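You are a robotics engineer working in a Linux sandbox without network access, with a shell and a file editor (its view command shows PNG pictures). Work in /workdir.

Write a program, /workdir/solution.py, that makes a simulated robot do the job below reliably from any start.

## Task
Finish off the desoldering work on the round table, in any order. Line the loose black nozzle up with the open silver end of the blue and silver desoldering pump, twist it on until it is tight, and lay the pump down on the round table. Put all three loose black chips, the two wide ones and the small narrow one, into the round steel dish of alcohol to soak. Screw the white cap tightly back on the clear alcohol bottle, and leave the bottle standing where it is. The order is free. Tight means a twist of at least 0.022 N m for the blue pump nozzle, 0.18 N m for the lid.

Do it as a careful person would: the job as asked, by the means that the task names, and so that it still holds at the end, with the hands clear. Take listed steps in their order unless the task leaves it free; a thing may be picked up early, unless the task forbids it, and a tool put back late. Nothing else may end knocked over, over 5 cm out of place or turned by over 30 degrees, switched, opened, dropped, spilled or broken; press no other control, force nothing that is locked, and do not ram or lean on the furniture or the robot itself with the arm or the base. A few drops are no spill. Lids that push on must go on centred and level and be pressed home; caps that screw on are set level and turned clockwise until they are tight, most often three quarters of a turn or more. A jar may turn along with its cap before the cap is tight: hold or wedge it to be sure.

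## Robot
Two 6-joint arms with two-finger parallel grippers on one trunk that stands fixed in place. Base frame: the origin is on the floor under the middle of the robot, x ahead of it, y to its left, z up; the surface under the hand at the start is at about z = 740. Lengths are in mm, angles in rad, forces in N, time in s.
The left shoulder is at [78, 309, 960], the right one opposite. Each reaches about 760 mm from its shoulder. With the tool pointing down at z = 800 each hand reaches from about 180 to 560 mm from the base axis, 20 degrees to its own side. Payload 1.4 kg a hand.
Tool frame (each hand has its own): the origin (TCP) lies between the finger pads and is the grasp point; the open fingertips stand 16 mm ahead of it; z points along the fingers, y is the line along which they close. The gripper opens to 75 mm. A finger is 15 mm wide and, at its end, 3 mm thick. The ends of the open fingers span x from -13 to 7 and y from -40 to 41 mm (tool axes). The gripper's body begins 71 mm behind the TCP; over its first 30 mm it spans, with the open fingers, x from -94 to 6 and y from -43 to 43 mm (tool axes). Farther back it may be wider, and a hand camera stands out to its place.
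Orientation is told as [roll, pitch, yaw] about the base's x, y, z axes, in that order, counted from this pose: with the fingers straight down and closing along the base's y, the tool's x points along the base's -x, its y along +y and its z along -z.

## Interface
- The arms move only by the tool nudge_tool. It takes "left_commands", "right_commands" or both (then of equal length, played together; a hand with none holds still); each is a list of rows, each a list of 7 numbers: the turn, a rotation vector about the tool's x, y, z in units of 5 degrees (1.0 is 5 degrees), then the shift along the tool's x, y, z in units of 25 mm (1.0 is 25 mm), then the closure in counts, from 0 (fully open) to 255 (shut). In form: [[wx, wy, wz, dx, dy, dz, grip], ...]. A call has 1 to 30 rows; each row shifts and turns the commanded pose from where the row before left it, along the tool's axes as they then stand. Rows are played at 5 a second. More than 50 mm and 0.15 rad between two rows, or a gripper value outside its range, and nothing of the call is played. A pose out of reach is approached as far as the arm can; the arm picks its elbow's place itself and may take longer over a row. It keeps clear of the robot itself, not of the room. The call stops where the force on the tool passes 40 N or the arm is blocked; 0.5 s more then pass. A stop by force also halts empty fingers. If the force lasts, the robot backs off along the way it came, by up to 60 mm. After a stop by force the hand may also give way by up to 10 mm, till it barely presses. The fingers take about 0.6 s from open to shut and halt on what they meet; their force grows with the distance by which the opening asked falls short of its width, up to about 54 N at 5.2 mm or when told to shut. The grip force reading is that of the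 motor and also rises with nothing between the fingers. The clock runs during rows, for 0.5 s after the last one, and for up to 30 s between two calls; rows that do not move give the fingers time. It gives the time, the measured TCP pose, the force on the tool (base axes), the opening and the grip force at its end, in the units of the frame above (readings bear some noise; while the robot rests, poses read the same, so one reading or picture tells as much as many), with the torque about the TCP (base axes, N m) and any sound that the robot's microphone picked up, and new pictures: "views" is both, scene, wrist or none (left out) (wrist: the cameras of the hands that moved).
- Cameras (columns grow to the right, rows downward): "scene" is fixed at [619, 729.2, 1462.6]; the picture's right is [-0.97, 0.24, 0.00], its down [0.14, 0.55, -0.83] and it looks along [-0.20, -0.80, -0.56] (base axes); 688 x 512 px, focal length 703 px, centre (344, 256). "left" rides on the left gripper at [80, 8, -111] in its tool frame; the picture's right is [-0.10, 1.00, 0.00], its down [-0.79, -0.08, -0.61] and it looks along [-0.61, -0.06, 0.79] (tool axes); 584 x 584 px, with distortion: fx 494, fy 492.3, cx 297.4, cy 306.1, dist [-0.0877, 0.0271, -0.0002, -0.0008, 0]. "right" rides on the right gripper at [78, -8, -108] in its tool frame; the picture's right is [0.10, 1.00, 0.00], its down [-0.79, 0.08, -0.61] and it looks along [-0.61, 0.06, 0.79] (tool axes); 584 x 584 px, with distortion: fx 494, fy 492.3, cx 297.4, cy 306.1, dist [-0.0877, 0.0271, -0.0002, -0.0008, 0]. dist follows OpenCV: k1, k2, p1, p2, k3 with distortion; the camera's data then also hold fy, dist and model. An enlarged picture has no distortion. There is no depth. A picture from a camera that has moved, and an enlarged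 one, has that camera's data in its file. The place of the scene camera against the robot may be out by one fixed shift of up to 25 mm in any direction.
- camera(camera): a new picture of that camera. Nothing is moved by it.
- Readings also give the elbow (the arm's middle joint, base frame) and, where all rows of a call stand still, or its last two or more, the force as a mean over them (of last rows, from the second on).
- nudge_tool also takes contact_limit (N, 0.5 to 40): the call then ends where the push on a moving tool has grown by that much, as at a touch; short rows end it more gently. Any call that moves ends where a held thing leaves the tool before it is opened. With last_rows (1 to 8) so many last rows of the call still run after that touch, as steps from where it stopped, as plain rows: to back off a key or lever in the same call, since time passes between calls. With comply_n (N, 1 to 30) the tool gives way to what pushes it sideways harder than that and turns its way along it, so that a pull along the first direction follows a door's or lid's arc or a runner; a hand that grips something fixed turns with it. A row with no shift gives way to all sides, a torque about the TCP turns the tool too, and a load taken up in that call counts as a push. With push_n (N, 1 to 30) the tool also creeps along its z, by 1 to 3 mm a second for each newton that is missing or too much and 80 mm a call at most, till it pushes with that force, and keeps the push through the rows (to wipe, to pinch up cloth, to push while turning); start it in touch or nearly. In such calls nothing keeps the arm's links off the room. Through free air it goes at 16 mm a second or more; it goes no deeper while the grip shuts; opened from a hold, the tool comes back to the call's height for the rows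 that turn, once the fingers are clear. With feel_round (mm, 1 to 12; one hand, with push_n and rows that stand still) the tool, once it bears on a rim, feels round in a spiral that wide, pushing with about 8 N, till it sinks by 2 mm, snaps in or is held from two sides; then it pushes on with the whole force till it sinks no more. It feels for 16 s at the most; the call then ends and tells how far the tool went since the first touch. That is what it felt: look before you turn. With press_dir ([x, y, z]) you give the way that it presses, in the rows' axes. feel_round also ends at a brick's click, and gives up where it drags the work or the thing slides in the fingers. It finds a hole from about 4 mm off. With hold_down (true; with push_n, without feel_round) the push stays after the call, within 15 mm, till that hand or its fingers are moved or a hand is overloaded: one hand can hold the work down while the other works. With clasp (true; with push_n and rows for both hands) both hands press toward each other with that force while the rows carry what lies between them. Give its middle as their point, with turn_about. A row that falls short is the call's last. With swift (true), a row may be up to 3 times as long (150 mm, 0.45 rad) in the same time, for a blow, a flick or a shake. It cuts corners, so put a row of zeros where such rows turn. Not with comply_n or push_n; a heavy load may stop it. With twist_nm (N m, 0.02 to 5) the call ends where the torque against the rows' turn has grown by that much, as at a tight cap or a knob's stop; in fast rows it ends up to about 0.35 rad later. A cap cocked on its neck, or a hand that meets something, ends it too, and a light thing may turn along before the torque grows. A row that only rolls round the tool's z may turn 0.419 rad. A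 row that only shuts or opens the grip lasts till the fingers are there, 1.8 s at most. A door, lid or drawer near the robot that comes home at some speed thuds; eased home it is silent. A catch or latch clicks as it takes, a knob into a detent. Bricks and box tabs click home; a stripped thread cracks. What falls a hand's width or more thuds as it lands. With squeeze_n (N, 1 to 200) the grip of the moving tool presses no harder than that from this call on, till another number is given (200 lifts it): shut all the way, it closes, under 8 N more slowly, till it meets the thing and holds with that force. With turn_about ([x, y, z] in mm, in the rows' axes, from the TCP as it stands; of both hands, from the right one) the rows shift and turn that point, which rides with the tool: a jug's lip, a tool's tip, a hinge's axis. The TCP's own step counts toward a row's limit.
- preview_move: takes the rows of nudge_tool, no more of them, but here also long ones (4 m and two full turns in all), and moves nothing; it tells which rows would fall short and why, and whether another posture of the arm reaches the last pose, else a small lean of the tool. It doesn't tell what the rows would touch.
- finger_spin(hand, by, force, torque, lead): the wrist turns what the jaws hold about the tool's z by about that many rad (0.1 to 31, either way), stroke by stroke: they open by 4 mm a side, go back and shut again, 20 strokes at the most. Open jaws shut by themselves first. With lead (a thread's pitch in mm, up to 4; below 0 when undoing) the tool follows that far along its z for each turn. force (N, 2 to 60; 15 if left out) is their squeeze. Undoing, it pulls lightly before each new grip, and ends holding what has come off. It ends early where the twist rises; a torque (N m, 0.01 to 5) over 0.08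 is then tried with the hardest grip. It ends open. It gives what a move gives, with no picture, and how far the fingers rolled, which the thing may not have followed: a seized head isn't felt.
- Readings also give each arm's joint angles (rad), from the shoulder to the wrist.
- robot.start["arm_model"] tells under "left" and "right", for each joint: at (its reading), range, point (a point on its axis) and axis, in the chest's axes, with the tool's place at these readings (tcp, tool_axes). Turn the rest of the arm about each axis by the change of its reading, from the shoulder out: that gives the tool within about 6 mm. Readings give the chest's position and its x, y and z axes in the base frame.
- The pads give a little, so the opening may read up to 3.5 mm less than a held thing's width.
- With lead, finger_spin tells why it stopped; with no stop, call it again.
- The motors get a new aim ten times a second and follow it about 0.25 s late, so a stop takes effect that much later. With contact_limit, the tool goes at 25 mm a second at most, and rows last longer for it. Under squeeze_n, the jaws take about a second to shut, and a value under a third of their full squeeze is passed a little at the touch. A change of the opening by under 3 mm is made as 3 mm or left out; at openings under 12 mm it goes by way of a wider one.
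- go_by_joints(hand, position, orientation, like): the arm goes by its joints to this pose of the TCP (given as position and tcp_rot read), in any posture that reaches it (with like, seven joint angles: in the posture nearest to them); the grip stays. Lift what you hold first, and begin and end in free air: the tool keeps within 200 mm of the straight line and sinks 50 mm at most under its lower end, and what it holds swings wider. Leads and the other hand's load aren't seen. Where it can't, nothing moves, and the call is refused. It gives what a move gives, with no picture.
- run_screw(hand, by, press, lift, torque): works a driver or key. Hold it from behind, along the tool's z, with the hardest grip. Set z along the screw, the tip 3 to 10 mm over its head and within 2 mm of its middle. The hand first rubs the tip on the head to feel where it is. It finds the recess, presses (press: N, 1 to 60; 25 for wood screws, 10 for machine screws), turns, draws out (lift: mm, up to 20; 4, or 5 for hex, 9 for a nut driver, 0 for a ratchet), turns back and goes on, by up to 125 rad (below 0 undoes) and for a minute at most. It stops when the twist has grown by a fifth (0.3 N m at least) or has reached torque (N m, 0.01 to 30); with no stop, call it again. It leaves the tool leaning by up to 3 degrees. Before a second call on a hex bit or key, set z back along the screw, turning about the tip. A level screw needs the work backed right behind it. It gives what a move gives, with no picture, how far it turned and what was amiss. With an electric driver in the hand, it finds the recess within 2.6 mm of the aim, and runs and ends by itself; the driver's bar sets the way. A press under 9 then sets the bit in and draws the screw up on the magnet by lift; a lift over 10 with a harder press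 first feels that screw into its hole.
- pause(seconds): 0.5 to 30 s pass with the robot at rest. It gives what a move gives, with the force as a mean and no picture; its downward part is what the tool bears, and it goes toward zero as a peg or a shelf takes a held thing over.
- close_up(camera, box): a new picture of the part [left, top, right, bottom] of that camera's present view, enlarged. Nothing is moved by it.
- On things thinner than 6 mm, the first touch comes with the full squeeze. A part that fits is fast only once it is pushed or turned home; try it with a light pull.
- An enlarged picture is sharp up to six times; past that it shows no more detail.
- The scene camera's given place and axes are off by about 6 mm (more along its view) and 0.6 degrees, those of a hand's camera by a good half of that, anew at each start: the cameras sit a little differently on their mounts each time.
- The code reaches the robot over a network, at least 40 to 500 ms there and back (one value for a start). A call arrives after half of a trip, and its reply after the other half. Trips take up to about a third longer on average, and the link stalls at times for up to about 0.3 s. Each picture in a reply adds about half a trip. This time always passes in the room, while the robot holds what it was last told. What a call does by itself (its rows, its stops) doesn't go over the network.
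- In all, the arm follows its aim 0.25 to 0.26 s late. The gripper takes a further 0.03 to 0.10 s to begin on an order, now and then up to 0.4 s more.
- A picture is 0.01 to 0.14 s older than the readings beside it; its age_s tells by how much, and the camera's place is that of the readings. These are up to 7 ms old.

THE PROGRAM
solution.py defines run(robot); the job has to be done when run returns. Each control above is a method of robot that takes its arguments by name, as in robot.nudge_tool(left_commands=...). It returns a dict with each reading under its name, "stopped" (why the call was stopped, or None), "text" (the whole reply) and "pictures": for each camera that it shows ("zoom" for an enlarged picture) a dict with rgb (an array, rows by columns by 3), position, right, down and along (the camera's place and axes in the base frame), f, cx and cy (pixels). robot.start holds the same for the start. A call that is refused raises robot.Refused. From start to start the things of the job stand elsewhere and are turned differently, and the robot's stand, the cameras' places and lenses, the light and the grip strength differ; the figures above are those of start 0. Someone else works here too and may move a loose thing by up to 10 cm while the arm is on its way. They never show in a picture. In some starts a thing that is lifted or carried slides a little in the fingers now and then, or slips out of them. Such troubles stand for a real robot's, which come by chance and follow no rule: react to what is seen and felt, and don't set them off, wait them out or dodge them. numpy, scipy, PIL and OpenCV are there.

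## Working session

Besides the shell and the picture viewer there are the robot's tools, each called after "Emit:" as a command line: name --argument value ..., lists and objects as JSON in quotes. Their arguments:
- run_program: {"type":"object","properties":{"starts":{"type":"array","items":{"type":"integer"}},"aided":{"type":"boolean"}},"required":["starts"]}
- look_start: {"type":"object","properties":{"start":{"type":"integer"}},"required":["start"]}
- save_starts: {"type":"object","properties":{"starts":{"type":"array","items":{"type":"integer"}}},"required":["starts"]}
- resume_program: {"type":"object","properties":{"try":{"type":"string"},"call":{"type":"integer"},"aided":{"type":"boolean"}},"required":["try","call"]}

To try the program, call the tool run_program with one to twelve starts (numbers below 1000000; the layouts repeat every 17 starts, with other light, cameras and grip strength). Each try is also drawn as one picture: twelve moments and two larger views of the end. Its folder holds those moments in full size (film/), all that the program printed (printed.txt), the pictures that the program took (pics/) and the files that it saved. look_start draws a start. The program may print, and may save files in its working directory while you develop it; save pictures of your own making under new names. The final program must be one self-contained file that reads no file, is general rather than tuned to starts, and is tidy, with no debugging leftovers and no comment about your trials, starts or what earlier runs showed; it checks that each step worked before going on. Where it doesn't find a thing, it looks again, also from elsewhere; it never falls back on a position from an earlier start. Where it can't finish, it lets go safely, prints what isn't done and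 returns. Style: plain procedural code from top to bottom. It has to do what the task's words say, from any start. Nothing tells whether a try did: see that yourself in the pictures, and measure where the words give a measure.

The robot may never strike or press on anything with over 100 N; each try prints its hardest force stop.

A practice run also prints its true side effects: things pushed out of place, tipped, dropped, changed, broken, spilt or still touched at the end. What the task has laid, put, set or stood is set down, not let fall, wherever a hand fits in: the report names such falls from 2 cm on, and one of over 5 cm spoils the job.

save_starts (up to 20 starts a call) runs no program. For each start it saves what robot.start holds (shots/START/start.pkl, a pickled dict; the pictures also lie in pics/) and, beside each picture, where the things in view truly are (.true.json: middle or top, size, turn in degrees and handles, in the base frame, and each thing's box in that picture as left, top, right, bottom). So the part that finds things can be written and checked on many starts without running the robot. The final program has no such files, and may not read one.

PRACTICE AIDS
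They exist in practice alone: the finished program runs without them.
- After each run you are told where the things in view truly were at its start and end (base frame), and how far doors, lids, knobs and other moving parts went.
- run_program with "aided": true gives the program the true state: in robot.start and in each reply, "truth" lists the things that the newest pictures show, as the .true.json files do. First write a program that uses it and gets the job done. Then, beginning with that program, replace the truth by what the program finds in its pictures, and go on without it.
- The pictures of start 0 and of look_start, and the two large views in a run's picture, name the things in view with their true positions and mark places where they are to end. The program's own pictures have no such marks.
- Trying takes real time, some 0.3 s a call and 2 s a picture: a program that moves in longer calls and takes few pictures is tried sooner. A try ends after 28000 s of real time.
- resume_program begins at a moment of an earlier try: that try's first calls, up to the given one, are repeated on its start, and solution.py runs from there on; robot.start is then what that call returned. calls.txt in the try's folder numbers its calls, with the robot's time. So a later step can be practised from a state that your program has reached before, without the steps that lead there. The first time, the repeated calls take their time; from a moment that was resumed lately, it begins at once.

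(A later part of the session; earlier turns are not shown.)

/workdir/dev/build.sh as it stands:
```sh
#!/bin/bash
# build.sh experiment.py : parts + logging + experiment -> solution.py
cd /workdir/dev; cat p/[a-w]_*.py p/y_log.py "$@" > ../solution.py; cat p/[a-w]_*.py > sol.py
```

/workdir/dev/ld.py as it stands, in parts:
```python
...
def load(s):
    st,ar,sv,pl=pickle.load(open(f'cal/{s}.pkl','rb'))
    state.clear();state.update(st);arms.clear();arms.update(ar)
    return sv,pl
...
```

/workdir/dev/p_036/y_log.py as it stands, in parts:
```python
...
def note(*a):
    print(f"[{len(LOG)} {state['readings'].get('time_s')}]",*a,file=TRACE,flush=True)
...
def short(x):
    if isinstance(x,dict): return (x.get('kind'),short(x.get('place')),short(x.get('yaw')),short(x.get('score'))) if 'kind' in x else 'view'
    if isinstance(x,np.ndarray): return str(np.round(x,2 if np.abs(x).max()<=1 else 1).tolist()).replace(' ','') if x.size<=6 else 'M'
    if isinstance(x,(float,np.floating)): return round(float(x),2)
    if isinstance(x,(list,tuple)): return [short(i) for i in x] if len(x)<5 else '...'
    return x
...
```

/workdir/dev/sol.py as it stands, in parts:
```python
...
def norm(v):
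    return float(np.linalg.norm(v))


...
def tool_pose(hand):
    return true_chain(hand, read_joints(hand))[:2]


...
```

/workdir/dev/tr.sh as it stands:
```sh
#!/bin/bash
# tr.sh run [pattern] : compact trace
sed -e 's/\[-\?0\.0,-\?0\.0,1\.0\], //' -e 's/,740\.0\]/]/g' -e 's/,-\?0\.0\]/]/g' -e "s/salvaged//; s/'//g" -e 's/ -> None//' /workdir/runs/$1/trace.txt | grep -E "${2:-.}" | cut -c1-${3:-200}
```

Emit:
run_program --starts '[216,217,218,219,220,221,222,223,224,225,226,227]'

```text
start 216: the program ran to its end; ended at 748 s after 385 calls; force stops 0; side effects: none; picture: runs/039_start216/film.png
truly, at the start (base frame, mm): alcohol bottle middle [473.0, 158.0, 806.0], turned -89.0 degrees; salvaged KVM3618T driver chip middle [423.0, -198.0, 742.0], turned -39.0 degrees; wash dish middle [490.0, -101.0, 763.0], turned 24.0 degrees; salvaged KVM3618 driver chip middle [452.0, -245.0, 742.0], turned -88.0 degrees; logic chip middle [385.0, -139.0, 743.0], turned 55.0 degrees; blue desoldering pump middle [384.0, -14.0, 750.0], turned -52.0 degrees; round table top [530.0, -35.0, 740.0], turned -45.0 degrees; blue pump nozzle middle [332.0, -120.0, 753.0], turned -45.0 degrees; blue pump release button middle [395.0, -6.0, 761.0], slid to -0.0 (shut 0.0, open 2.0); lid middle [290.0, 35.0, 748.0], turned -45.0 degrees; blue pump plunger middle [434.0, 24.0, 753.0], slid to -0.0 (shut 0.0, open 26.0); blue soldering iron middle [624.0, -232.0, 755.0], turned -97.0 degrees; white pocket screwdriver middle [650.0, -110.0, 746.0], turned 174.0 degrees
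truly, at the end (base frame, mm): alcohol bottle middle [472.0, 153.0, 806.0], turned -89.0 degrees; wash dish middle [490.0, -101.0, 763.0], turned 24.0 degrees; blue desoldering pump middle [380.0, -23.0, 750.0], turned -52.0 degrees; round table top [530.0, -35.0, 740.0], turned -45.0 degrees
truly, parts that move: blue pump release button slides from 0 (shut) to 2 (open) mm: -0 at the start, -0 to -0 on the way, -0 at the end; blue pump plunger slides from 0 (shut) to 26 (open) mm: -0 at the start, -0 to -0 on the way, -0 at the end; green pump plunger slides from 0 (shut) to 26 (open) mm: -0 at the start, -0 to -0 on the way, -0 at the end
An attempt to screw the nozzle on the pump failed: the pump slipped out of the left hand.
All steps are done.

start 217: the program ran to its end; ended at 1042 s after 605 calls; force stops 0; side effects: none; picture: runs/039_start217/film.png
truly, at the start (base frame, mm): alcohol bottle middle [496.0, 277.0, 806.0], turned 62.0 degrees; salvaged KVM3618T driver chip middle [509.0, 41.0, 742.0], turned -158.0 degrees; wash dish middle [552.0, -28.0, 763.0], turned -45.0 degrees; salvaged KVM3618 driver chip middle [502.0, -129.0, 742.0], turned 48.0 degrees; logic chip middle [512.0, -86.0, 743.0], turned -45.0 degrees; blue desoldering pump middle [419.0, 92.0, 750.0], turned -52.0 degrees; round table top [566.0, 71.0, 740.0], turned -45.0 degrees; blue pump nozzle middle [368.0, -14.0, 753.0], turned -45.0 degrees; blue pump release button middle [430.0, 101.0, 761.0], slid to -0.0 (shut 0.0, open 2.0); lid middle [325.0, 142.0, 748.0], turned -45.0 degrees; blue pump plunger middle [469.0, 131.0, 753.0], slid to -0.0 (shut 0.0, open 26.0); blue soldering iron middle [659.0, -126.0, 755.0], turned -97.0 degrees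; white pocket screwdriver middle [686.0, -4.0, 746.0], turned 174.0 degrees
truly, at the end (base frame, mm): alcohol bottle middle [496.0, 276.0, 806.0], turned 62.0 degrees; wash dish middle [552.0, -28.0, 763.0], turned -45.0 degrees; blue desoldering pump middle [419.0, 93.0, 750.0], turned -54.0 degrees; round table top [566.0, 71.0, 740.0], turned -45.0 degrees; lid middle [496.0, 276.0, 868.0], turned -2.0 degrees
truly, parts that move: blue pump release button slides from 0 (shut) to 2 (open) mm: -0 at the start, -0 to -0 on the way, -0 at the end; blue pump plunger slides from 0 (shut) to 26 (open) mm: -0 at the start, -0 to -0 on the way, -0 at the end; green pump plunger slides from 0 (shut) to 26 (open) mm: -0 at the start, -0 to -0 on the way, -0 at the end
An attempt to screw the cap on the bottle failed: the right hand did not get where it was sent.
An attempt to screw the cap on the bottle failed: the right hand did not get where it was sent.
All steps are done.

start 218: the program ran to its end; ended at 556 s after 305 calls; force stops 0; side effects: none; picture: runs/039_start218/film.png
truly, at the start (base frame, mm): alcohol bottle middle [359.0, 146.0, 806.0], turned 79.0 degrees; salvaged KVM3618T driver chip middle [448.0, -232.0, 742.0], turned 119.0 degrees; wash dish middle [481.0, -99.0, 763.0], turned -45.0 degrees; salvaged KVM3618 driver chip middle [365.0, -86.0, 742.0], turned 135.0 degrees; logic chip middle [417.0, -20.0, 743.0], turned -144.0 degrees; blue desoldering pump middle [348.0, 21.0, 750.0], turned -52.0 degrees; round table top [495.0, 0.0, 740.0], turned -45.0 degrees; lid middle [255.0, 71.0, 748.0], turned -45.0 degrees; blue pump release button middle [360.0, 30.0, 761.0], slid to -0.0 (shut 0.0, open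 2.0); blue pump plunger middle [399.0, 60.0, 753.0], slid to -0.0 (shut 0.0, open 26.0); blue pump nozzle middle [297.0, -85.0, 753.0], turned -45.0 degrees; newspaper middle [586.0, 100.0, 744.0], its own corners [[427.0, 76.0, 740.0], [454.0, 46.0, 740.0], [652.0, 227.0, 740.0], [626.0, 256.0, 740.0]], 57% lying open; blue soldering iron middle [588.0, -197.0, 755.0], turned -97.0 degrees; white pocket screwdriver middle [615.0, -75.0, 746.0], turned 174.0 degrees
truly, at the end (base frame, mm): alcohol bottle middle [358.0, 145.0, 806.0], turned 78.0 degrees; wash dish middle [480.0, -99.0, 763.0], turned -45.0 degrees; salvaged KVM3618 driver chip middle [462.0, -92.0, 746.0], turned 68.0 degrees; logic chip middle [493.0, -83.0, 747.0], turned 105.0 degrees; blue desoldering pump middle [351.0, 23.0, 750.0], turned -55.0 degrees; round table top [495.0, 0.0, 740.0], turned -45.0 degrees; lid middle [358.0, 145.0, 868.0], turned 41.0 degrees
truly, parts that move: blue pump release button slides from 0 (shut) to 2 (open) mm: -0 at the start, -0 to -0 on the way, -0 at the end; blue pump plunger slides from 0 (shut) to 26 (open) mm: -0 at the start, -0 to -0 on the way, -0 at the end; green pump plunger slides from 0 (shut) to 26 (open) mm: -0 at the start, -0 to -0 on the way, -0 at the end
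All steps are done.

start 219: the program ran to its end; ended at 768 s after 386 calls; force stops 0; side effects: none; picture: runs/039_start219/film.png
truly, at the start (base frame, mm): alcohol bottle middle [429.0, 79.0, 806.0], turned -91.0 degrees; salvaged KVM3618T driver chip middle [509.0, -164.0, 742.0], turned 127.0 degrees; wash dish middle [574.0, -100.0, 763.0], turned -127.0 degrees; salvaged KVM3618 driver chip middle [554.0, -282.0, 742.0], turned -151.0 degrees; logic chip middle [485.0, -115.0, 743.0], turned 151.0 degrees; blue desoldering pump middle [454.0, -14.0, 750.0], turned -52.0 degrees; round table top [601.0, -35.0, 740.0], turned -45.0 degrees; blue pump nozzle middle [403.0, -120.0, 753.0], turned -45.0 degrees; blue pump release button middle [466.0, -6.0, 761.0], slid to -0.0 (shut 0.0, open 2.0); lid middle [361.0, 35.0, 748.0], turned -45.0 degrees; blue pump plunger middle [505.0, 24.0, 753.0], slid to -0.0 (shut 0.0, open 26.0); blue soldering iron middle [694.0, -232.0, 755.0], turned -97.0 degrees
truly, at the end (base frame, mm): alcohol bottle middle [427.0, 77.0, 806.0], turned -97.0 degrees; salvaged KVM3618T driver chip middle [579.0, -85.0, 750.0], turned 175.0 degrees; wash dish middle [574.0, -100.0, 763.0], turned -127.0 degrees; logic chip middle [566.0, -109.0, 751.0], turned 158.0 degrees; blue desoldering pump middle [458.0, -16.0, 750.0], turned -50.0 degrees; round table top [601.0, -35.0, 740.0], turned -45.0 degrees
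truly, parts that move: blue pump release button slides from 0 (shut) to 2 (open) mm: -0 at the start, -0 to -0 on the way, -0 at the end; blue pump plunger slides from 0 (shut) to 26 (open) mm: -0 at the start, -0 to -0 on the way, -0 at the end; green pump plunger slides from 0 (shut) to 26 (open) mm: -0 at the start, -0 to -0 on the way, -0 at the end; green pump release button slides from 0 (shut) to 2 (open) mm: -0 at the start, -0 to -0 on the way, -0 at the end
All steps are done.

start 220: the program ran to its end; ended at 719 s after 402 calls; force stops 0; side effects: none; picture: runs/039_start220/film.png
truly, at the start (base frame, mm): alcohol bottle middle [486.0, 133.0, 806.0], turned 60.0 degrees; salvaged KVM3618T driver chip middle [589.0, -141.0, 742.0], turned -146.0 degrees; wash dish middle [513.0, -82.0, 763.0], turned 52.0 degrees; salvaged KVM3618 driver chip middle [538.0, -263.0, 742.0], turned -148.0 degrees; logic chip middle [467.0, -138.0, 743.0], turned -42.0 degrees; blue desoldering pump middle [454.0, -14.0, 750.0], turned -52.0 degrees; round table top [601.0, -35.0, 740.0], turned -45.0 degrees; blue pump nozzle middle [403.0, -120.0, 753.0], turned -45.0 degrees; lid middle [361.0, 35.0, 748.0], turned -45.0 degrees; blue pump release button middle [466.0, -6.0, 761.0], slid to -0.0 (shut 0.0, open 2.0); blue pump plunger middle [505.0, 24.0, 753.0], slid to -0.0 (shut 0.0, open 26.0)
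truly, at the end (base frame, mm): alcohol bottle middle [484.0, 129.0, 806.0], turned 59.0 degrees; salvaged KVM3618T driver chip middle [501.0, -83.0, 749.0], turned 174.0 degrees; wash dish middle [513.0, -82.0, 763.0], turned 52.0 degrees; salvaged KVM3618 driver chip middle [534.0, -89.0, 746.0], turned 61.0 degrees; logic chip middle [507.0, -56.0, 747.0], turned -176.0 degrees; blue desoldering pump middle [453.0, -9.0, 750.0], turned -52.0 degrees; round table top [601.0, -35.0, 740.0], turned -45.0 degrees
truly, parts that move: blue pump release button slides from 0 (shut) to 2 (open) mm: -0 at the start, -0 to -0 on the way, -0 at the end; blue pump plunger slides from 0 (shut) to 26 (open) mm: -0 at the start, -0 to -0 on the way, -0 at the end; green pump plunger slides from 0 (shut) to 26 (open) mm: -0 at the start, -0 to -0 on the way, -0 at the end
An attempt to put a wide chip into the dish failed: the fingers missed the wide chip.
All steps are done.

start 221: the program ran to its end; ended at 628 s after 356 calls; force stops 0; side effects: none; picture: runs/039_start221/film.png
truly, at the start (base frame, mm): alcohol bottle middle [421.0, 126.0, 806.0], turned 173.0 degrees; salvaged KVM3618T driver chip middle [370.0, -169.0, 742.0], turned -114.0 degrees; wash dish middle [484.0, -107.0, 763.0], turned 86.0 degrees; salvaged KVM3618 driver chip middle [461.0, -256.0, 742.0], turned -111.0 degrees; logic chip middle [423.0, -49.0, 743.0], turned 89.0 degrees; blue desoldering pump middle [384.0, -14.0, 750.0], turned -52.0 degrees; round table top [530.0, -35.0, 740.0], turned -45.0 degrees; blue pump nozzle middle [332.0, -120.0, 753.0], turned -45.0 degrees; blue pump release button middle [395.0, -5.0, 761.0], slid to -0.0 (shut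 0.0, open 2.0); lid middle [290.0, 35.0, 748.0], turned -45.0 degrees; blue pump plunger middle [434.0, 24.0, 753.0], slid to -0.0 (shut 0.0, open 26.0); blue soldering iron middle [624.0, -232.0, 755.0], turned -97.0 degrees; white pocket screwdriver middle [650.0, -110.0, 746.0], turned 174.0 degrees
truly, at the end (base frame, mm): alcohol bottle middle [416.0, 123.0, 806.0], turned 171.0 degrees; salvaged KVM3618T driver chip middle [496.0, -116.0, 746.0], turned -127.0 degrees; wash dish middle [484.0, -107.0, 763.0], turned 86.0 degrees; logic chip middle [466.0, -123.0, 747.0], turned 140.0 degrees; blue desoldering pump middle [386.0, -12.0, 750.0], turned -52.0 degrees; round table top [530.0, -35.0, 740.0], turned -45.0 degrees
truly, parts that move: blue pump release button slides from 0 (shut) to 2 (open) mm: -0 at the start, -0 to -0 on the way, -0 at the end; blue pump plunger slides from 0 (shut) to 26 (open) mm: -0 at the start, -0 to -0 on the way, -0 at the end; green pump plunger slides from 0 (shut) to 26 (open) mm: -0 at the start, -0 to -0 on the way, -0 at the end
All steps are done.

start 222: the program ran to its end; ended at 605 s after 334 calls; force stops 0; side effects: none; picture: runs/039_start222/film.png
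truly, at the start (base frame, mm): alcohol bottle middle [423.0, 144.0, 806.0], turned -93.0 degrees; salvaged KVM3618T driver chip middle [436.0, -72.0, 742.0], turned 137.0 degrees; wash dish middle [523.0, -94.0, 763.0], turned 147.0 degrees; salvaged KVM3618 driver chip middle [546.0, -265.0, 742.0], turned 69.0 degrees; logic chip middle [513.0, -216.0, 743.0], turned -60.0 degrees; blue desoldering pump middle [419.0, 21.0, 750.0], turned -52.0 degrees; round table top [566.0, 0.0, 740.0], turned -45.0 degrees; blue pump nozzle middle [368.0, -85.0, 753.0], turned -45.0 degrees; blue pump release button middle [430.0, 30.0, 761.0], slid to -0.0 (shut 0.0, open 2.0); lid middle [325.0, 71.0, 748.0], turned -45.0 degrees; blue pump plunger middle [469.0, 60.0, 753.0], slid to -0.0 (shut 0.0, open 26.0)
truly, at the end (base frame, mm): alcohol bottle middle [423.0, 142.0, 806.0], turned -92.0 degrees; salvaged KVM3618T driver chip middle [509.0, -106.0, 746.0], turned 130.0 degrees; wash dish middle [523.0, -94.0, 763.0], turned 147.0 degrees; blue desoldering pump middle [417.0, 23.0, 750.0], turned -53.0 degrees; round table top [566.0, 0.0, 740.0], turned -45.0 degrees
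truly, parts that move: blue pump release button slides from 0 (shut) to 2 (open) mm: -0 at the start, -0 to -0 on the way, -0 at the end; blue pump plunger slides from 0 (shut) to 26 (open) mm: -0 at the start, -0 to -0 on the way, -0 at the end
All steps are done.

start 223: the program ran to its end; ended at 620 s after 376 calls; force stops 0; side effects: none; picture: runs/039_start223/film.png
truly, at the start (base frame, mm): alcohol bottle middle [402.0, 195.0, 806.0], turned 1.0 degrees; salvaged KVM3618T driver chip middle [372.0, -82.0, 742.0], turned 101.0 degrees; wash dish middle [481.0, -99.0, 763.0], turned -45.0 degrees; salvaged KVM3618 driver chip middle [408.0, -202.0, 742.0], turned -112.0 degrees; logic chip middle [383.0, -4.0, 743.0], turned -127.0 degrees; blue desoldering pump middle [348.0, 21.0, 750.0], turned -52.0 degrees; round table top [495.0, 0.0, 740.0], turned -45.0 degrees; blue pump nozzle middle [297.0, -85.0, 753.0], turned -45.0 degrees; blue pump release button middle [360.0, 30.0, 761.0], slid to -0.0 (shut 0.0, open 2.0); lid middle [255.0, 71.0, 748.0], turned -45.0 degrees; blue pump plunger middle [399.0, 60.0, 753.0], slid to -0.0 (shut 0.0, open 26.0); blue soldering iron middle [588.0, -197.0, 755.0], turned -97.0 degrees; white pocket screwdriver middle [615.0, -75.0, 746.0], turned 174.0 degrees
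truly, at the end (base frame, mm): alcohol bottle middle [401.0, 194.0, 806.0], turned -1.0 degrees; salvaged KVM3618T driver chip middle [495.0, -104.0, 746.0], turned 70.0 degrees; wash dish middle [481.0, -99.0, 763.0], turned -45.0 degrees; logic chip middle [490.0, -68.0, 748.0], turned -28.0 degrees; blue desoldering pump middle [349.0, 21.0, 750.0], turned -53.0 degrees; round table top [495.0, 0.0, 740.0], turned -45.0 degrees; lid middle [401.0, 194.0, 868.0], turned 24.0 degrees
truly, parts that move: blue pump release button slides from 0 (shut) to 2 (open) mm: -0 at the start, -0 to -0 on the way, -0 at the end; blue pump plunger slides from 0 (shut) to 26 (open) mm: -0 at the start, -0 to -0 on the way, -0 at the end; green pump plunger slides from 0 (shut) to 26 (open) mm: -0 at the start, -0 to -0 on the way, -0 at the end
All steps are done.

start 224: the program ran to its end; ended at 622 s after 340 calls; force stops 0; side effects: none; picture: runs/039_start224/film.png
truly, at the start (base frame, mm): alcohol bottle middle [450.0, 205.0, 806.0], turned -102.0 degrees; salvaged KVM3618T driver chip middle [406.0, -97.0, 742.0], turned -119.0 degrees; wash dish middle [465.0, 6.0, 763.0], turned 49.0 degrees; salvaged KVM3618 driver chip middle [482.0, -187.0, 742.0], turned -61.0 degrees; logic chip middle [454.0, -114.0, 743.0], turned 163.0 degrees; blue desoldering pump middle [384.0, 56.0, 750.0], turned -52.0 degrees; round table top [530.0, 36.0, 740.0], turned -45.0 degrees; blue pump nozzle middle [332.0, -49.0, 753.0], turned -45.0 degrees; blue pump release button middle [395.0, 65.0, 761.0], slid to -0.0 (shut 0.0, open 2.0); lid middle [290.0, 106.0, 748.0], turned -45.0 degrees; blue pump plunger middle [434.0, 95.0, 753.0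], slid to -0.0 (shut 0.0, open 26.0); blue soldering iron middle [624.0, -161.0, 755.0], turned -97.0 degrees; white pocket screwdriver middle [650.0, -39.0, 746.0], turned 174.0 degrees
truly, at the end (base frame, mm): alcohol bottle middle [451.0, 203.0, 806.0], turned -109.0 degrees; wash dish middle [465.0, 6.0, 763.0], turned 49.0 degrees; logic chip middle [469.0, -15.0, 750.0], turned -174.0 degrees; blue desoldering pump middle [384.0, 58.0, 750.0], turned -54.0 degrees; round table top [530.0, 36.0, 740.0], turned -45.0 degrees; lid middle [451.0, 203.0, 868.0], turned 22.0 degrees
truly, parts that move: blue pump release button slides from 0 (shut) to 2 (open) mm: -0 at the start, -0 to -0 on the way, -0 at the end; blue pump plunger slides from 0 (shut) to 26 (open) mm: -0 at the start, -0 to -0 on the way, -0 at the end; green pump plunger slides from 0 (shut) to 26 (open) mm: -0 at the start, -0 to -0 on the way, -0 at the end
All steps are done.

start 225: the program ran to its end; ended at 646 s after 343 calls; force stops 0; side effects: none; picture: runs/039_start225/film.png
truly, at the start (base frame, mm): alcohol bottle middle [402.0, 99.0, 806.0], turned 107.0 degrees; salvaged KVM3618T driver chip middle [404.0, -201.0, 742.0], turned 105.0 degrees; wash dish middle [462.0, -148.0, 763.0], turned 52.0 degrees; salvaged KVM3618 driver chip middle [492.0, -262.0, 742.0], turned -46.0 degrees; logic chip middle [431.0, -86.0, 743.0], turned 40.0 degrees; blue desoldering pump middle [384.0, -14.0, 750.0], turned -52.0 degrees; round table top [530.0, -35.0, 740.0], turned -45.0 degrees; blue pump nozzle middle [332.0, -120.0, 753.0], turned -45.0 degrees; blue pump release button middle [395.0, -6.0, 761.0], slid to -0.0 (shut 0.0, open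 2.0); lid middle [290.0, 35.0, 748.0], turned -45.0 degrees; blue pump plunger middle [434.0, 24.0, 753.0], slid to -0.0 (shut 0.0, open 26.0); blue soldering iron middle [624.0, -232.0, 755.0], turned -97.0 degrees; white pocket screwdriver middle [650.0, -110.0, 746.0], turned 174.0 degrees
truly, at the end (base frame, mm): alcohol bottle middle [402.0, 96.0, 806.0], turned 107.0 degrees; salvaged KVM3618T driver chip middle [472.0, -161.0, 746.0], turned -140.0 degrees; wash dish middle [462.0, -148.0, 763.0], turned 52.0 degrees; logic chip middle [441.0, -165.0, 748.0], turned -42.0 degrees; blue desoldering pump middle [386.0, -16.0, 750.0], turned -52.0 degrees; round table top [530.0, -35.0, 740.0], turned -45.0 degrees
truly, parts that move: blue pump release button slides from 0 (shut) to 2 (open) mm: -0 at the start, -0 to -0 on the way, -0 at the end; blue pump plunger slides from 0 (shut) to 26 (open) mm: -0 at the start, -0 to -0 on the way, -0 at the end; green pump plunger slides from 0 (shut) to 26 (open) mm: -0 at the start, -0 to -0 on the way, -0 at the end
All steps are done.

start 226: the program ran to its end; ended at 746 s after 547 calls; force stops 0; side effects: none; picture: runs/039_start226/film.png
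truly, at the start (base frame, mm): alcohol bottle middle [449.0, 230.0, 806.0], turned -18.0 degrees; salvaged KVM3618T driver chip middle [506.0, -222.0, 742.0], turned -103.0 degrees; wash dish middle [437.0, -18.0, 763.0], turned -132.0 degrees; salvaged KVM3618 driver chip middle [470.0, -181.0, 742.0], turned 121.0 degrees; logic chip middle [476.0, -128.0, 743.0], turned 124.0 degrees; blue desoldering pump middle [384.0, 56.0, 750.0], turned -52.0 degrees; round table top [530.0, 36.0, 740.0], turned -45.0 degrees; blue pump nozzle middle [332.0, -49.0, 753.0], turned -45.0 degrees; blue pump release button middle [395.0, 65.0, 761.0], slid to -0.0 (shut 0.0, open 2.0); lid middle [290.0, 106.0, 748.0], turned -45.0 degrees; blue pump plunger middle [434.0, 95.0, 753.0], slid to -0.0 (shut 0.0, open 26.0); blue soldering iron middle [624.0, -161.0, 755.0], turned -97.0 degrees; white pocket screwdriver middle [650.0, -39.0, 746.0], turned 174.0 degrees
truly, at the end (base frame, mm): alcohol bottle middle [450.0, 230.0, 806.0], turned -17.0 degrees; wash dish middle [437.0, -18.0, 763.0], turned -132.0 degrees; blue desoldering pump middle [378.0, 50.0, 750.0], turned -65.0 degrees; round table top [530.0, 36.0, 740.0], turned -45.0 degrees; lid middle [450.0, 230.0, 868.0], turned 24.0 degrees
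truly, parts that move: blue pump release button slides from 0 (shut) to 2 (open) mm: -0 at the start, -0 to -0 on the way, -0 at the end; blue pump plunger slides from 0 (shut) to 26 (open) mm: -0 at the start, -0 to -0 on the way, -0 at the end; green pump plunger slides from 0 (shut) to 26 (open) mm: -0 at the start, -0 to -0 on the way, -0 at the end; green pump release button slides from 0 (shut) to 2 (open) mm: -0 at the start, -0 to -0 on the way, -0 at the end
All steps are done.

start 227: the program ran to its end; ended at 588 s after 359 calls; force stops 0; side effects: none; picture: runs/039_start227/film.png
truly, at the start (base frame, mm): alcohol bottle middle [415.0, 194.0, 806.0], turned 32.0 degrees; salvaged KVM3618T driver chip middle [455.0, -132.0, 742.0], turned -43.0 degrees; wash dish middle [467.0, -13.0, 763.0], turned 3.0 degrees; salvaged KVM3618 driver chip middle [489.0, -215.0, 742.0], turned -8.0 degrees; logic chip middle [374.0, -97.0, 743.0], turned -66.0 degrees; blue desoldering pump middle [384.0, 56.0, 750.0], turned -52.0 degrees; round table top [530.0, 35.0, 740.0], turned -45.0 degrees; lid middle [290.0, 106.0, 748.0], turned -45.0 degrees; blue pump release button middle [395.0, 65.0, 761.0], slid to -0.0 (shut 0.0, open 2.0); blue pump nozzle middle [332.0, -49.0, 753.0], turned -45.0 degrees; blue pump plunger middle [434.0, 95.0, 753.0], slid to -0.0 (shut 0.0, open 26.0); newspaper middle [621.0, 135.0, 744.0], its own corners [[462.0, 112.0, 740.0], [489.0, 82.0, 740.0], [687.0, 262.0, 740.0], [661.0, 291.0, 740.0]], 57% lying open; blue soldering iron middle [624.0, -161.0, 755.0], turned -97.0 degrees
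truly, at the end (base frame, mm): alcohol bottle middle [416.0, 190.0, 806.0], turned 30.0 degrees; wash dish middle [467.0, -13.0, 763.0], turned 3.0 degrees; logic chip middle [489.0, -6.0, 747.0], turned -71.0 degrees; blue desoldering pump middle [385.0, 58.0, 750.0], turned -54.0 degrees; round table top [530.0, 35.0, 740.0], turned -45.0 degrees; lid middle [416.0, 190.0, 868.0], turned 35.0 degrees
truly, parts that move: blue pump release button slides from 0 (shut) to 2 (open) mm: -0 at the start, -0 to -0 on the way, -0 at the end; blue pump plunger slides from 0 (shut) to 26 (open) mm: -0 at the start, -0 to -0 on the way, -0 at the end
All steps are done.
```

```bash
cd /workdir/dev; ls ../runs/039_start217/ ; ls ../runs/039_start217/pics | wc -l; ls ../runs/039_start217/pics | tail -8; cat ../runs/039_start217/pics/$(ls ../runs/039_start217/pics | grep json | tail -1) | head -c 600; echo; python3 - <<'E'
import cv2,glob,numpy as np
ims=[]
for r in sorted(glob.glob('../runs/039_*')):
    f=sorted(glob.glob(r+'/film/*'))[-1]; im=cv2.imread(f)
    c=cv2.resize(im[140:340,130:470],None,fx=1.25,fy=1.25,interpolation=cv2.INTER_CUBIC); cv2.putText(c,r[-3:],(5,20),0,.7,(0,255,255),2); ims.append(c)
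cv2.imwrite('v.png',np.vstack([np.hstack(ims[i:i+3]) for i in range(0,12,3)]))
E
```

```text
calls.txt
film
film.png
pics
printed.txt
solution.py
306
631_right.json
631_right.png
632_zoom.json
632_zoom.png
639_right.json
639_right.png
640_zoom.json
640_zoom.png
{"position": [496.7, 145.9, 834.8], "right": [-0.9867, 0.0526, -0.1543], "down": [-0.1621, -0.4208, 0.8925], "along": [-0.018, 0.9056, 0.4237], "f": 1349.5, "cx": 310.9, "cy": 402.2, "age_s": 0.031}
```

View /workdir/dev/v.png

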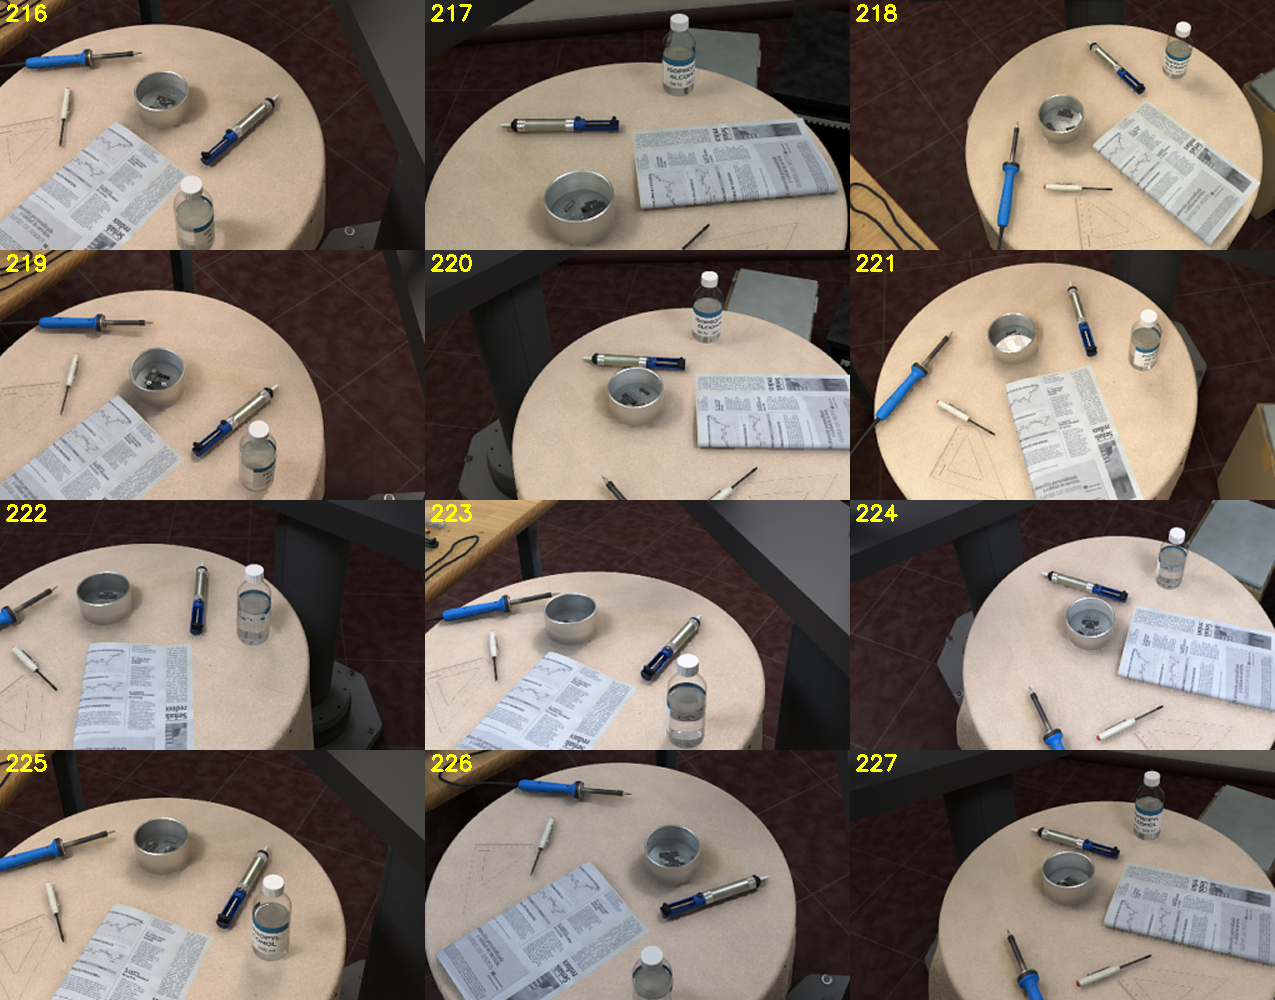

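```bash
cd /workdir/dev; cat > x25.py <<'E'
def screw_on_nozzle(): pass
def soak_chip(kind): pass
_check_arrival=check_arrival
def check_arrival(hand,position,slack):
    d=tool_pose(hand)[0]-position
    if norm(d)>slack*0.6: note('ARRIVAL',hand,short(d),slack,[f.name for f in traceback.extract_stack()[-5:-1]])
    _check_arrival(hand,position,slack)
E
./build.sh x25.py
```

```text
(no output)
```

Emit:
run_program --starts '[217,234,251]' --aided true

```text
start 217: the program ran to its end; ended at 246 s after 153 calls; force stops 0; side effects: none; picture: runs/040_start217/film.png
truly, at the start (base frame, mm): alcohol bottle middle [496.0, 277.0, 806.0], turned 62.0 degrees; salvaged KVM3618T driver chip middle [509.0, 41.0, 742.0], turned -158.0 degrees; wash dish middle [552.0, -28.0, 763.0], turned -45.0 degrees; salvaged KVM3618 driver chip middle [502.0, -129.0, 742.0], turned 48.0 degrees; logic chip middle [512.0, -86.0, 743.0], turned -45.0 degrees; blue desoldering pump middle [419.0, 92.0, 750.0], turned -52.0 degrees; round table top [566.0, 71.0, 740.0], turned -45.0 degrees; blue pump nozzle middle [368.0, -14.0, 753.0], turned -45.0 degrees; blue pump release button middle [430.0, 101.0, 761.0], slid to -0.0 (shut 0.0, open 2.0); lid middle [325.0, 142.0, 748.0], turned -45.0 degrees; blue pump plunger middle [469.0, 131.0, 753.0], slid to -0.0 (shut 0.0, open 26.0); blue soldering iron middle [659.0, -126.0, 755.0], turned -97.0 degrees; white pocket screwdriver middle [686.0, -4.0, 746.0], turned 174.0 degrees
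truly, at the end (base frame, mm): alcohol bottle middle [493.0, 274.0, 806.0], turned 61.0 degrees; salvaged KVM3618T driver chip middle [509.0, 41.0, 742.0], turned -158.0 degrees; wash dish middle [552.0, -28.0, 763.0], turned -45.0 degrees; salvaged KVM3618 driver chip middle [502.0, -129.0, 742.0], turned 48.0 degrees; logic chip middle [512.0, -86.0, 743.0], turned -45.0 degrees; blue desoldering pump middle [419.0, 92.0, 750.0], turned -52.0 degrees; round table top [566.0, 71.0, 740.0], turned -45.0 degrees; lid middle [493.0, 274.0, 868.0], turned -5.0 degrees
truly, parts that move: blue pump release button slides from 0 (shut) to 2 (open) mm: -0 at the start, -0 to -0 on the way, -0 at the end; blue pump plunger slides from 0 (shut) to 26 (open) mm: -0 at the start, -0 to -0 on the way, -0 at the end
All steps are done.

start 234: the program ran to its end; ended at 389 s after 264 calls; force stops 0; side effects: none; picture: runs/040_start234/film.png
truly, at the start (base frame, mm): alcohol bottle middle [496.0, 276.0, 806.0], turned 62.0 degrees; salvaged KVM3618T driver chip middle [509.0, 40.0, 742.0], turned -158.0 degrees; wash dish middle [552.0, -28.0, 763.0], turned -45.0 degrees; salvaged KVM3618 driver chip middle [502.0, -129.0, 742.0], turned 48.0 degrees; logic chip middle [512.0, -86.0, 743.0], turned -45.0 degrees; blue desoldering pump middle [419.0, 92.0, 750.0], turned -52.0 degrees; round table top [566.0, 71.0, 740.0], turned -45.0 degrees; blue pump nozzle middle [368.0, -14.0, 753.0], turned -45.0 degrees; blue pump release button middle [430.0, 100.0, 761.0], slid to -0.0 (shut 0.0, open 2.0); lid middle [325.0, 141.0, 748.0], turned -45.0 degrees; blue pump plunger middle [469.0, 130.0, 753.0], slid to -0.0 (shut 0.0, open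 26.0); blue soldering iron middle [659.0, -126.0, 755.0], turned -97.0 degrees; white pocket screwdriver middle [686.0, -4.0, 746.0], turned 174.0 degrees
truly, at the end (base frame, mm): alcohol bottle middle [492.0, 270.0, 806.0], turned 50.0 degrees; salvaged KVM3618T driver chip middle [509.0, 40.0, 742.0], turned -158.0 degrees; wash dish middle [552.0, -28.0, 763.0], turned -45.0 degrees; salvaged KVM3618 driver chip middle [502.0, -129.0, 742.0], turned 48.0 degrees; logic chip middle [512.0, -86.0, 743.0], turned -45.0 degrees; blue desoldering pump middle [419.0, 92.0, 750.0], turned -52.0 degrees; round table top [566.0, 71.0, 740.0], turned -45.0 degrees; lid middle [492.0, 270.0, 868.0], turned -15.0 degrees
truly, parts that move: blue pump release button slides from 0 (shut) to 2 (open) mm: -0 at the start, -0 to -0 on the way, -0 at the end; blue pump plunger slides from 0 (shut) to 26 (open) mm: -0 at the start, -0 to -0 on the way, -0 at the end
All steps are done.

start 251: the program ran to its end; ended at 235 s after 146 calls; force stops 0; side effects: none; picture: runs/040_start251/film.png
truly, at the start (base frame, mm): alcohol bottle middle [496.0, 276.0, 806.0], turned 62.0 degrees; salvaged KVM3618T driver chip middle [509.0, 40.0, 742.0], turned -158.0 degrees; wash dish middle [552.0, -28.0, 763.0], turned -45.0 degrees; salvaged KVM3618 driver chip middle [502.0, -129.0, 742.0], turned 48.0 degrees; logic chip middle [512.0, -86.0, 743.0], turned -45.0 degrees; blue desoldering pump middle [419.0, 92.0, 750.0], turned -52.0 degrees; round table top [566.0, 71.0, 740.0], turned -45.0 degrees; blue pump nozzle middle [368.0, -14.0, 753.0], turned -45.0 degrees; lid middle [325.0, 141.0, 748.0], turned -45.0 degrees; blue pump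 release button middle [430.0, 100.0, 761.0], slid to -0.0 (shut 0.0, open 2.0); blue pump plunger middle [469.0, 130.0, 753.0], slid to -0.0 (shut 0.0, open 26.0)
truly, at the end (base frame, mm): alcohol bottle middle [495.0, 278.0, 806.0], turned 61.0 degrees; salvaged KVM3618T driver chip middle [509.0, 40.0, 742.0], turned -158.0 degrees; wash dish middle [552.0, -28.0, 763.0], turned -45.0 degrees; salvaged KVM3618 driver chip middle [502.0, -129.0, 742.0], turned 48.0 degrees; logic chip middle [512.0, -86.0, 743.0], turned -45.0 degrees; blue desoldering pump middle [419.0, 92.0, 750.0], turned -52.0 degrees; round table top [566.0, 71.0, 740.0], turned -45.0 degrees; lid middle [495.0, 278.0, 868.0], turned -3.0 degrees
truly, parts that move: blue pump release button slides from 0 (shut) to 2 (open) mm: -0 at the start, -0 to -0 on the way, -0 at the end; blue pump plunger slides from 0 (shut) to 26 (open) mm: -0 at the start, -0 to -0 on the way, -0 at the end
All steps are done.
```

```bash
cd /workdir/dev; cp final1.py ../solution.py; python3 rs.py 040 | cut -c1-60; grep -h ARRIVAL ../runs/040_*/trace.txt | cut -c1-200; for s in 217 234 251; do ./tr.sh 040_start$s 'plan_tight'; done; python3 - <<'E'
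import glob,json,os
L=[l.split() for l in open('../runs/039_start217/calls.txt')]
print(''.join({'nudge_tool':'n','camera':'C','close_up':'z'}.get(l[3],'?')+(f'[{l[0]}]' if int(l[0])%25==0 else '') for l in L))
for f in sorted(glob.glob('../runs/039_start217/pics/*right.json')):
    j=json.load(open(f))
    if j['position'][1]>60: print(os.path.basename(f)[:3],j['position'],end='; ')
E
```

```text
217 pk1 cap FFFFFFTT 277° Mz0.17 noz  rel | di69 cap94 bot75
234 pk14 cap FFFFFFTT 288° Mz0.20 noz  rel | di70 cap94 bot7
251 pk1 cap FFFFFTTT 274° Mz0.22 noz  rel | di69 cap96 bot68
[85 155.4] ARRIVAL left [3.2,1.2,3.5] 8 ['put_cap_on', 'g', 'seat_cap', 'settle']
[91 162.9] ARRIVAL right [2.1,0.8,6.7] 8 ['attempt', 'close_bottle', 'tighten_cap', 'settle']
[55 121.7] plan_tightening -> ... [left, 1.67, 1.3, [1.46, 0.66]]
[165 246.8] plan_tightening -> ... [left, 1.68, 1.3, [1.46, 0.66]]
[55 118.5] plan_tightening -> ... [left, 1.68, 1.3, [1.46, 0.66]]
nnCzznCnCnCnCnCnnCnCnCnCn[25]CnnnCznnCznnnnnnCzznCzznn[50]nnnnnnnnnnnnnnnnnnnCzznnn[75]nnnnnnnnnnnnnnnnnnnnCzznn[100]nnnnnnnnnnnnnCzznnnnnnnnn[125]nnnnnnCzznnnnnnnnnnnnnnnn[150]nnnnnnnnnnCznnCnnnnCznCzn[175]nnnnnnCznnnnnnnnnnnnCnCnC[200]nCnCnnCnCnCnCnCnzznCnCnCn[225]CnCnnCnCnCnCnCnzznnCznnnC[250]znnnnnnnnnnnnnnnCnnnCnnnn[275]nnnnnnnnnCznnnCznnnCznnCz[300]znnnnnnnnnnnnCznnnnnCznnn[325]nnCznnnnnnnnnnnnnnnCnnnnn[350]nnnnnnnnCnnnCnnnnnnnCnnnn[375]nnnnnnnnnCnnnnnnCnnnnnCnn[400]nnnnCnnnnnnnnnnnCnnnnnnCn[425]nnCnnnnnnnnCnnnnnnnnnnnnC[450]nnnnnCznnnnCnnnnCznCznnnn[475]nnnCznnnnnnnnCznnnnnnnnnn[500]nnnCnCnCnCnCnnCnCnCnCnCnz[525]znCnCnCnCnCnnCnCnCnCnCnzz[550]nCznnCnnnnnCznCznnnnnnCzn[575]nnnnnCznnnnnnCznnnnnnnnnn[600]nnnnn
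196 [493.9, 99.5, 851.3]; 199 [493.6, 145.7, 838.1]; 209 [494.1, 148.5, 836.5]; 270 [278.1, 73.8, 1055.6]; 513 [491.0, 98.9, 853.7]; 516 [499.4, 147.8, 838.8]; 526 [494.9, 148.6, 834.6]; 536 [496.8, 149.0, 835.9]; 612 [493.4, 98.0, 852.2]; 615 [498.6, 142.4, 835.9]; 623 [492.9, 144.1, 823.5]; 631 [496.3, 148.0, 837.7]; 639 [496.7, 145.9, 834.8]; 
```

```bash
cd /workdir; cmp solution.py dev/final1.py && echo same; wc solution.py; grep -n "def settle" -A45 solution.py; grep -n "def check_arrival" -A16 solution.py
```

```text
same
 1954 11596 91407 solution.py
272:def settle(hand, position, rotation, tolerance=1.2, tries=5):
273-    """Correct the tool in free air until it stands at a pose, asking for less after so many tries."""
274-    for count, slack in enumerate([0] * tries + [2, 3, 4, 6]):
275-        here, axes = tool_pose(hand)
276-        if norm(position - here) < tolerance + slack and norm(rotvec_of(rotation @ axes.T)) < 0.02 + 0.01 * slack:
277-            return
278-        line(hand, position, rotation, 8)
279-        if count >= 2:
280-            check_arrival(hand, position, 8)
281-
282-
283-def check_arrival(hand, position, slack):
284-    if norm(tool_pose(hand)[0] - position) > slack:
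285-        raise Trouble(f"the {hand} hand did not get where it was sent")
286-
287-
288-def set_grip(hand, width, squeeze=200):
289-    """Open or shut the fingers to a width in mm."""
290-    arms[hand]["grip"] = int(round(np.clip(255 * (1 - width / 75), 0, 255)))
291-    if call("nudge_tool", **{hand + "_commands": [[0, 0, 0, 0, 0, 0, arms[hand]["grip"]]]}, squeeze_n=squeeze)["stopped"]:
292-        arms[hand]["aim"] = read_joints(hand)
293-
294-
295-# ---------------------------------------------------------------- pictures
296-
297-def make_view(picture):
298-    axes = orthonormal(np.array([picture["right"], picture["down"], picture["along"]], float).T)
299-    lens = np.array([[picture["f"], 0, picture["cx"]], [0, picture.get("fy", picture["f"]), picture["cy"]], [0, 0, 1.0]])
300-    return dict(rgb=np.ascontiguousarray(picture["rgb"]), C=np.array(picture["position"], float), R=axes,
301-                K=lens, dist=np.array(picture.get("dist", np.zeros(5)), float))
302-
303-
304-def project(view, points):
305-    local = (points - view["C"]) @ view["R"]
306-    depth = np.maximum(local[..., 2], 1e-3)
307-    x, y = local[..., 0] / depth, local[..., 1] / depth
308-    k1, k2, p1, p2, _ = view["dist"]
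309-    if k1:
310-        r2 = np.minimum(x * x + y * y, 2.0)
311-        scale = 1 + k1 * r2 + k2 * r2 * r2
312-        x, y = (x * scale + 2 * p1 * x * y + p2 * (r2 + 2 * x * x),
313-                y * scale + p1 * (r2 + 2 * y * y) + 2 * p2 * x * y)
314-    lens = view["K"]
315-    return np.stack([lens[0, 0] * x + lens[0, 2], lens[1, 1] * y + lens[1, 2]], -1)
316-
317-
283:def check_arrival(hand, position, slack):
284-    if norm(tool_pose(hand)[0] - position) > slack:
285-        raise Trouble(f"the {hand} hand did not get where it was sent")
286-
287-
288-def set_grip(hand, width, squeeze=200):
289-    """Open or shut the fingers to a width in mm."""
290-    arms[hand]["grip"] = int(round(np.clip(255 * (1 - width / 75), 0, 255)))
291-    if call("nudge_tool", **{hand + "_commands": [[0, 0, 0, 0, 0, 0, arms[hand]["grip"]]]}, squeeze_n=squeeze)["stopped"]:
292-        arms[hand]["aim"] = read_joints(hand)
293-
294-
295-# ---------------------------------------------------------------- pictures
296-
297-def make_view(picture):
298-    axes = orthonormal(np.array([picture["right"], picture["down"], picture["along"]], float).T)
299-    lens = np.array([[picture["f"], 0, picture["cx"]], [0, picture.get("fy", picture["f"]), picture["cy"]], [0, 0, 1.0]])
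```

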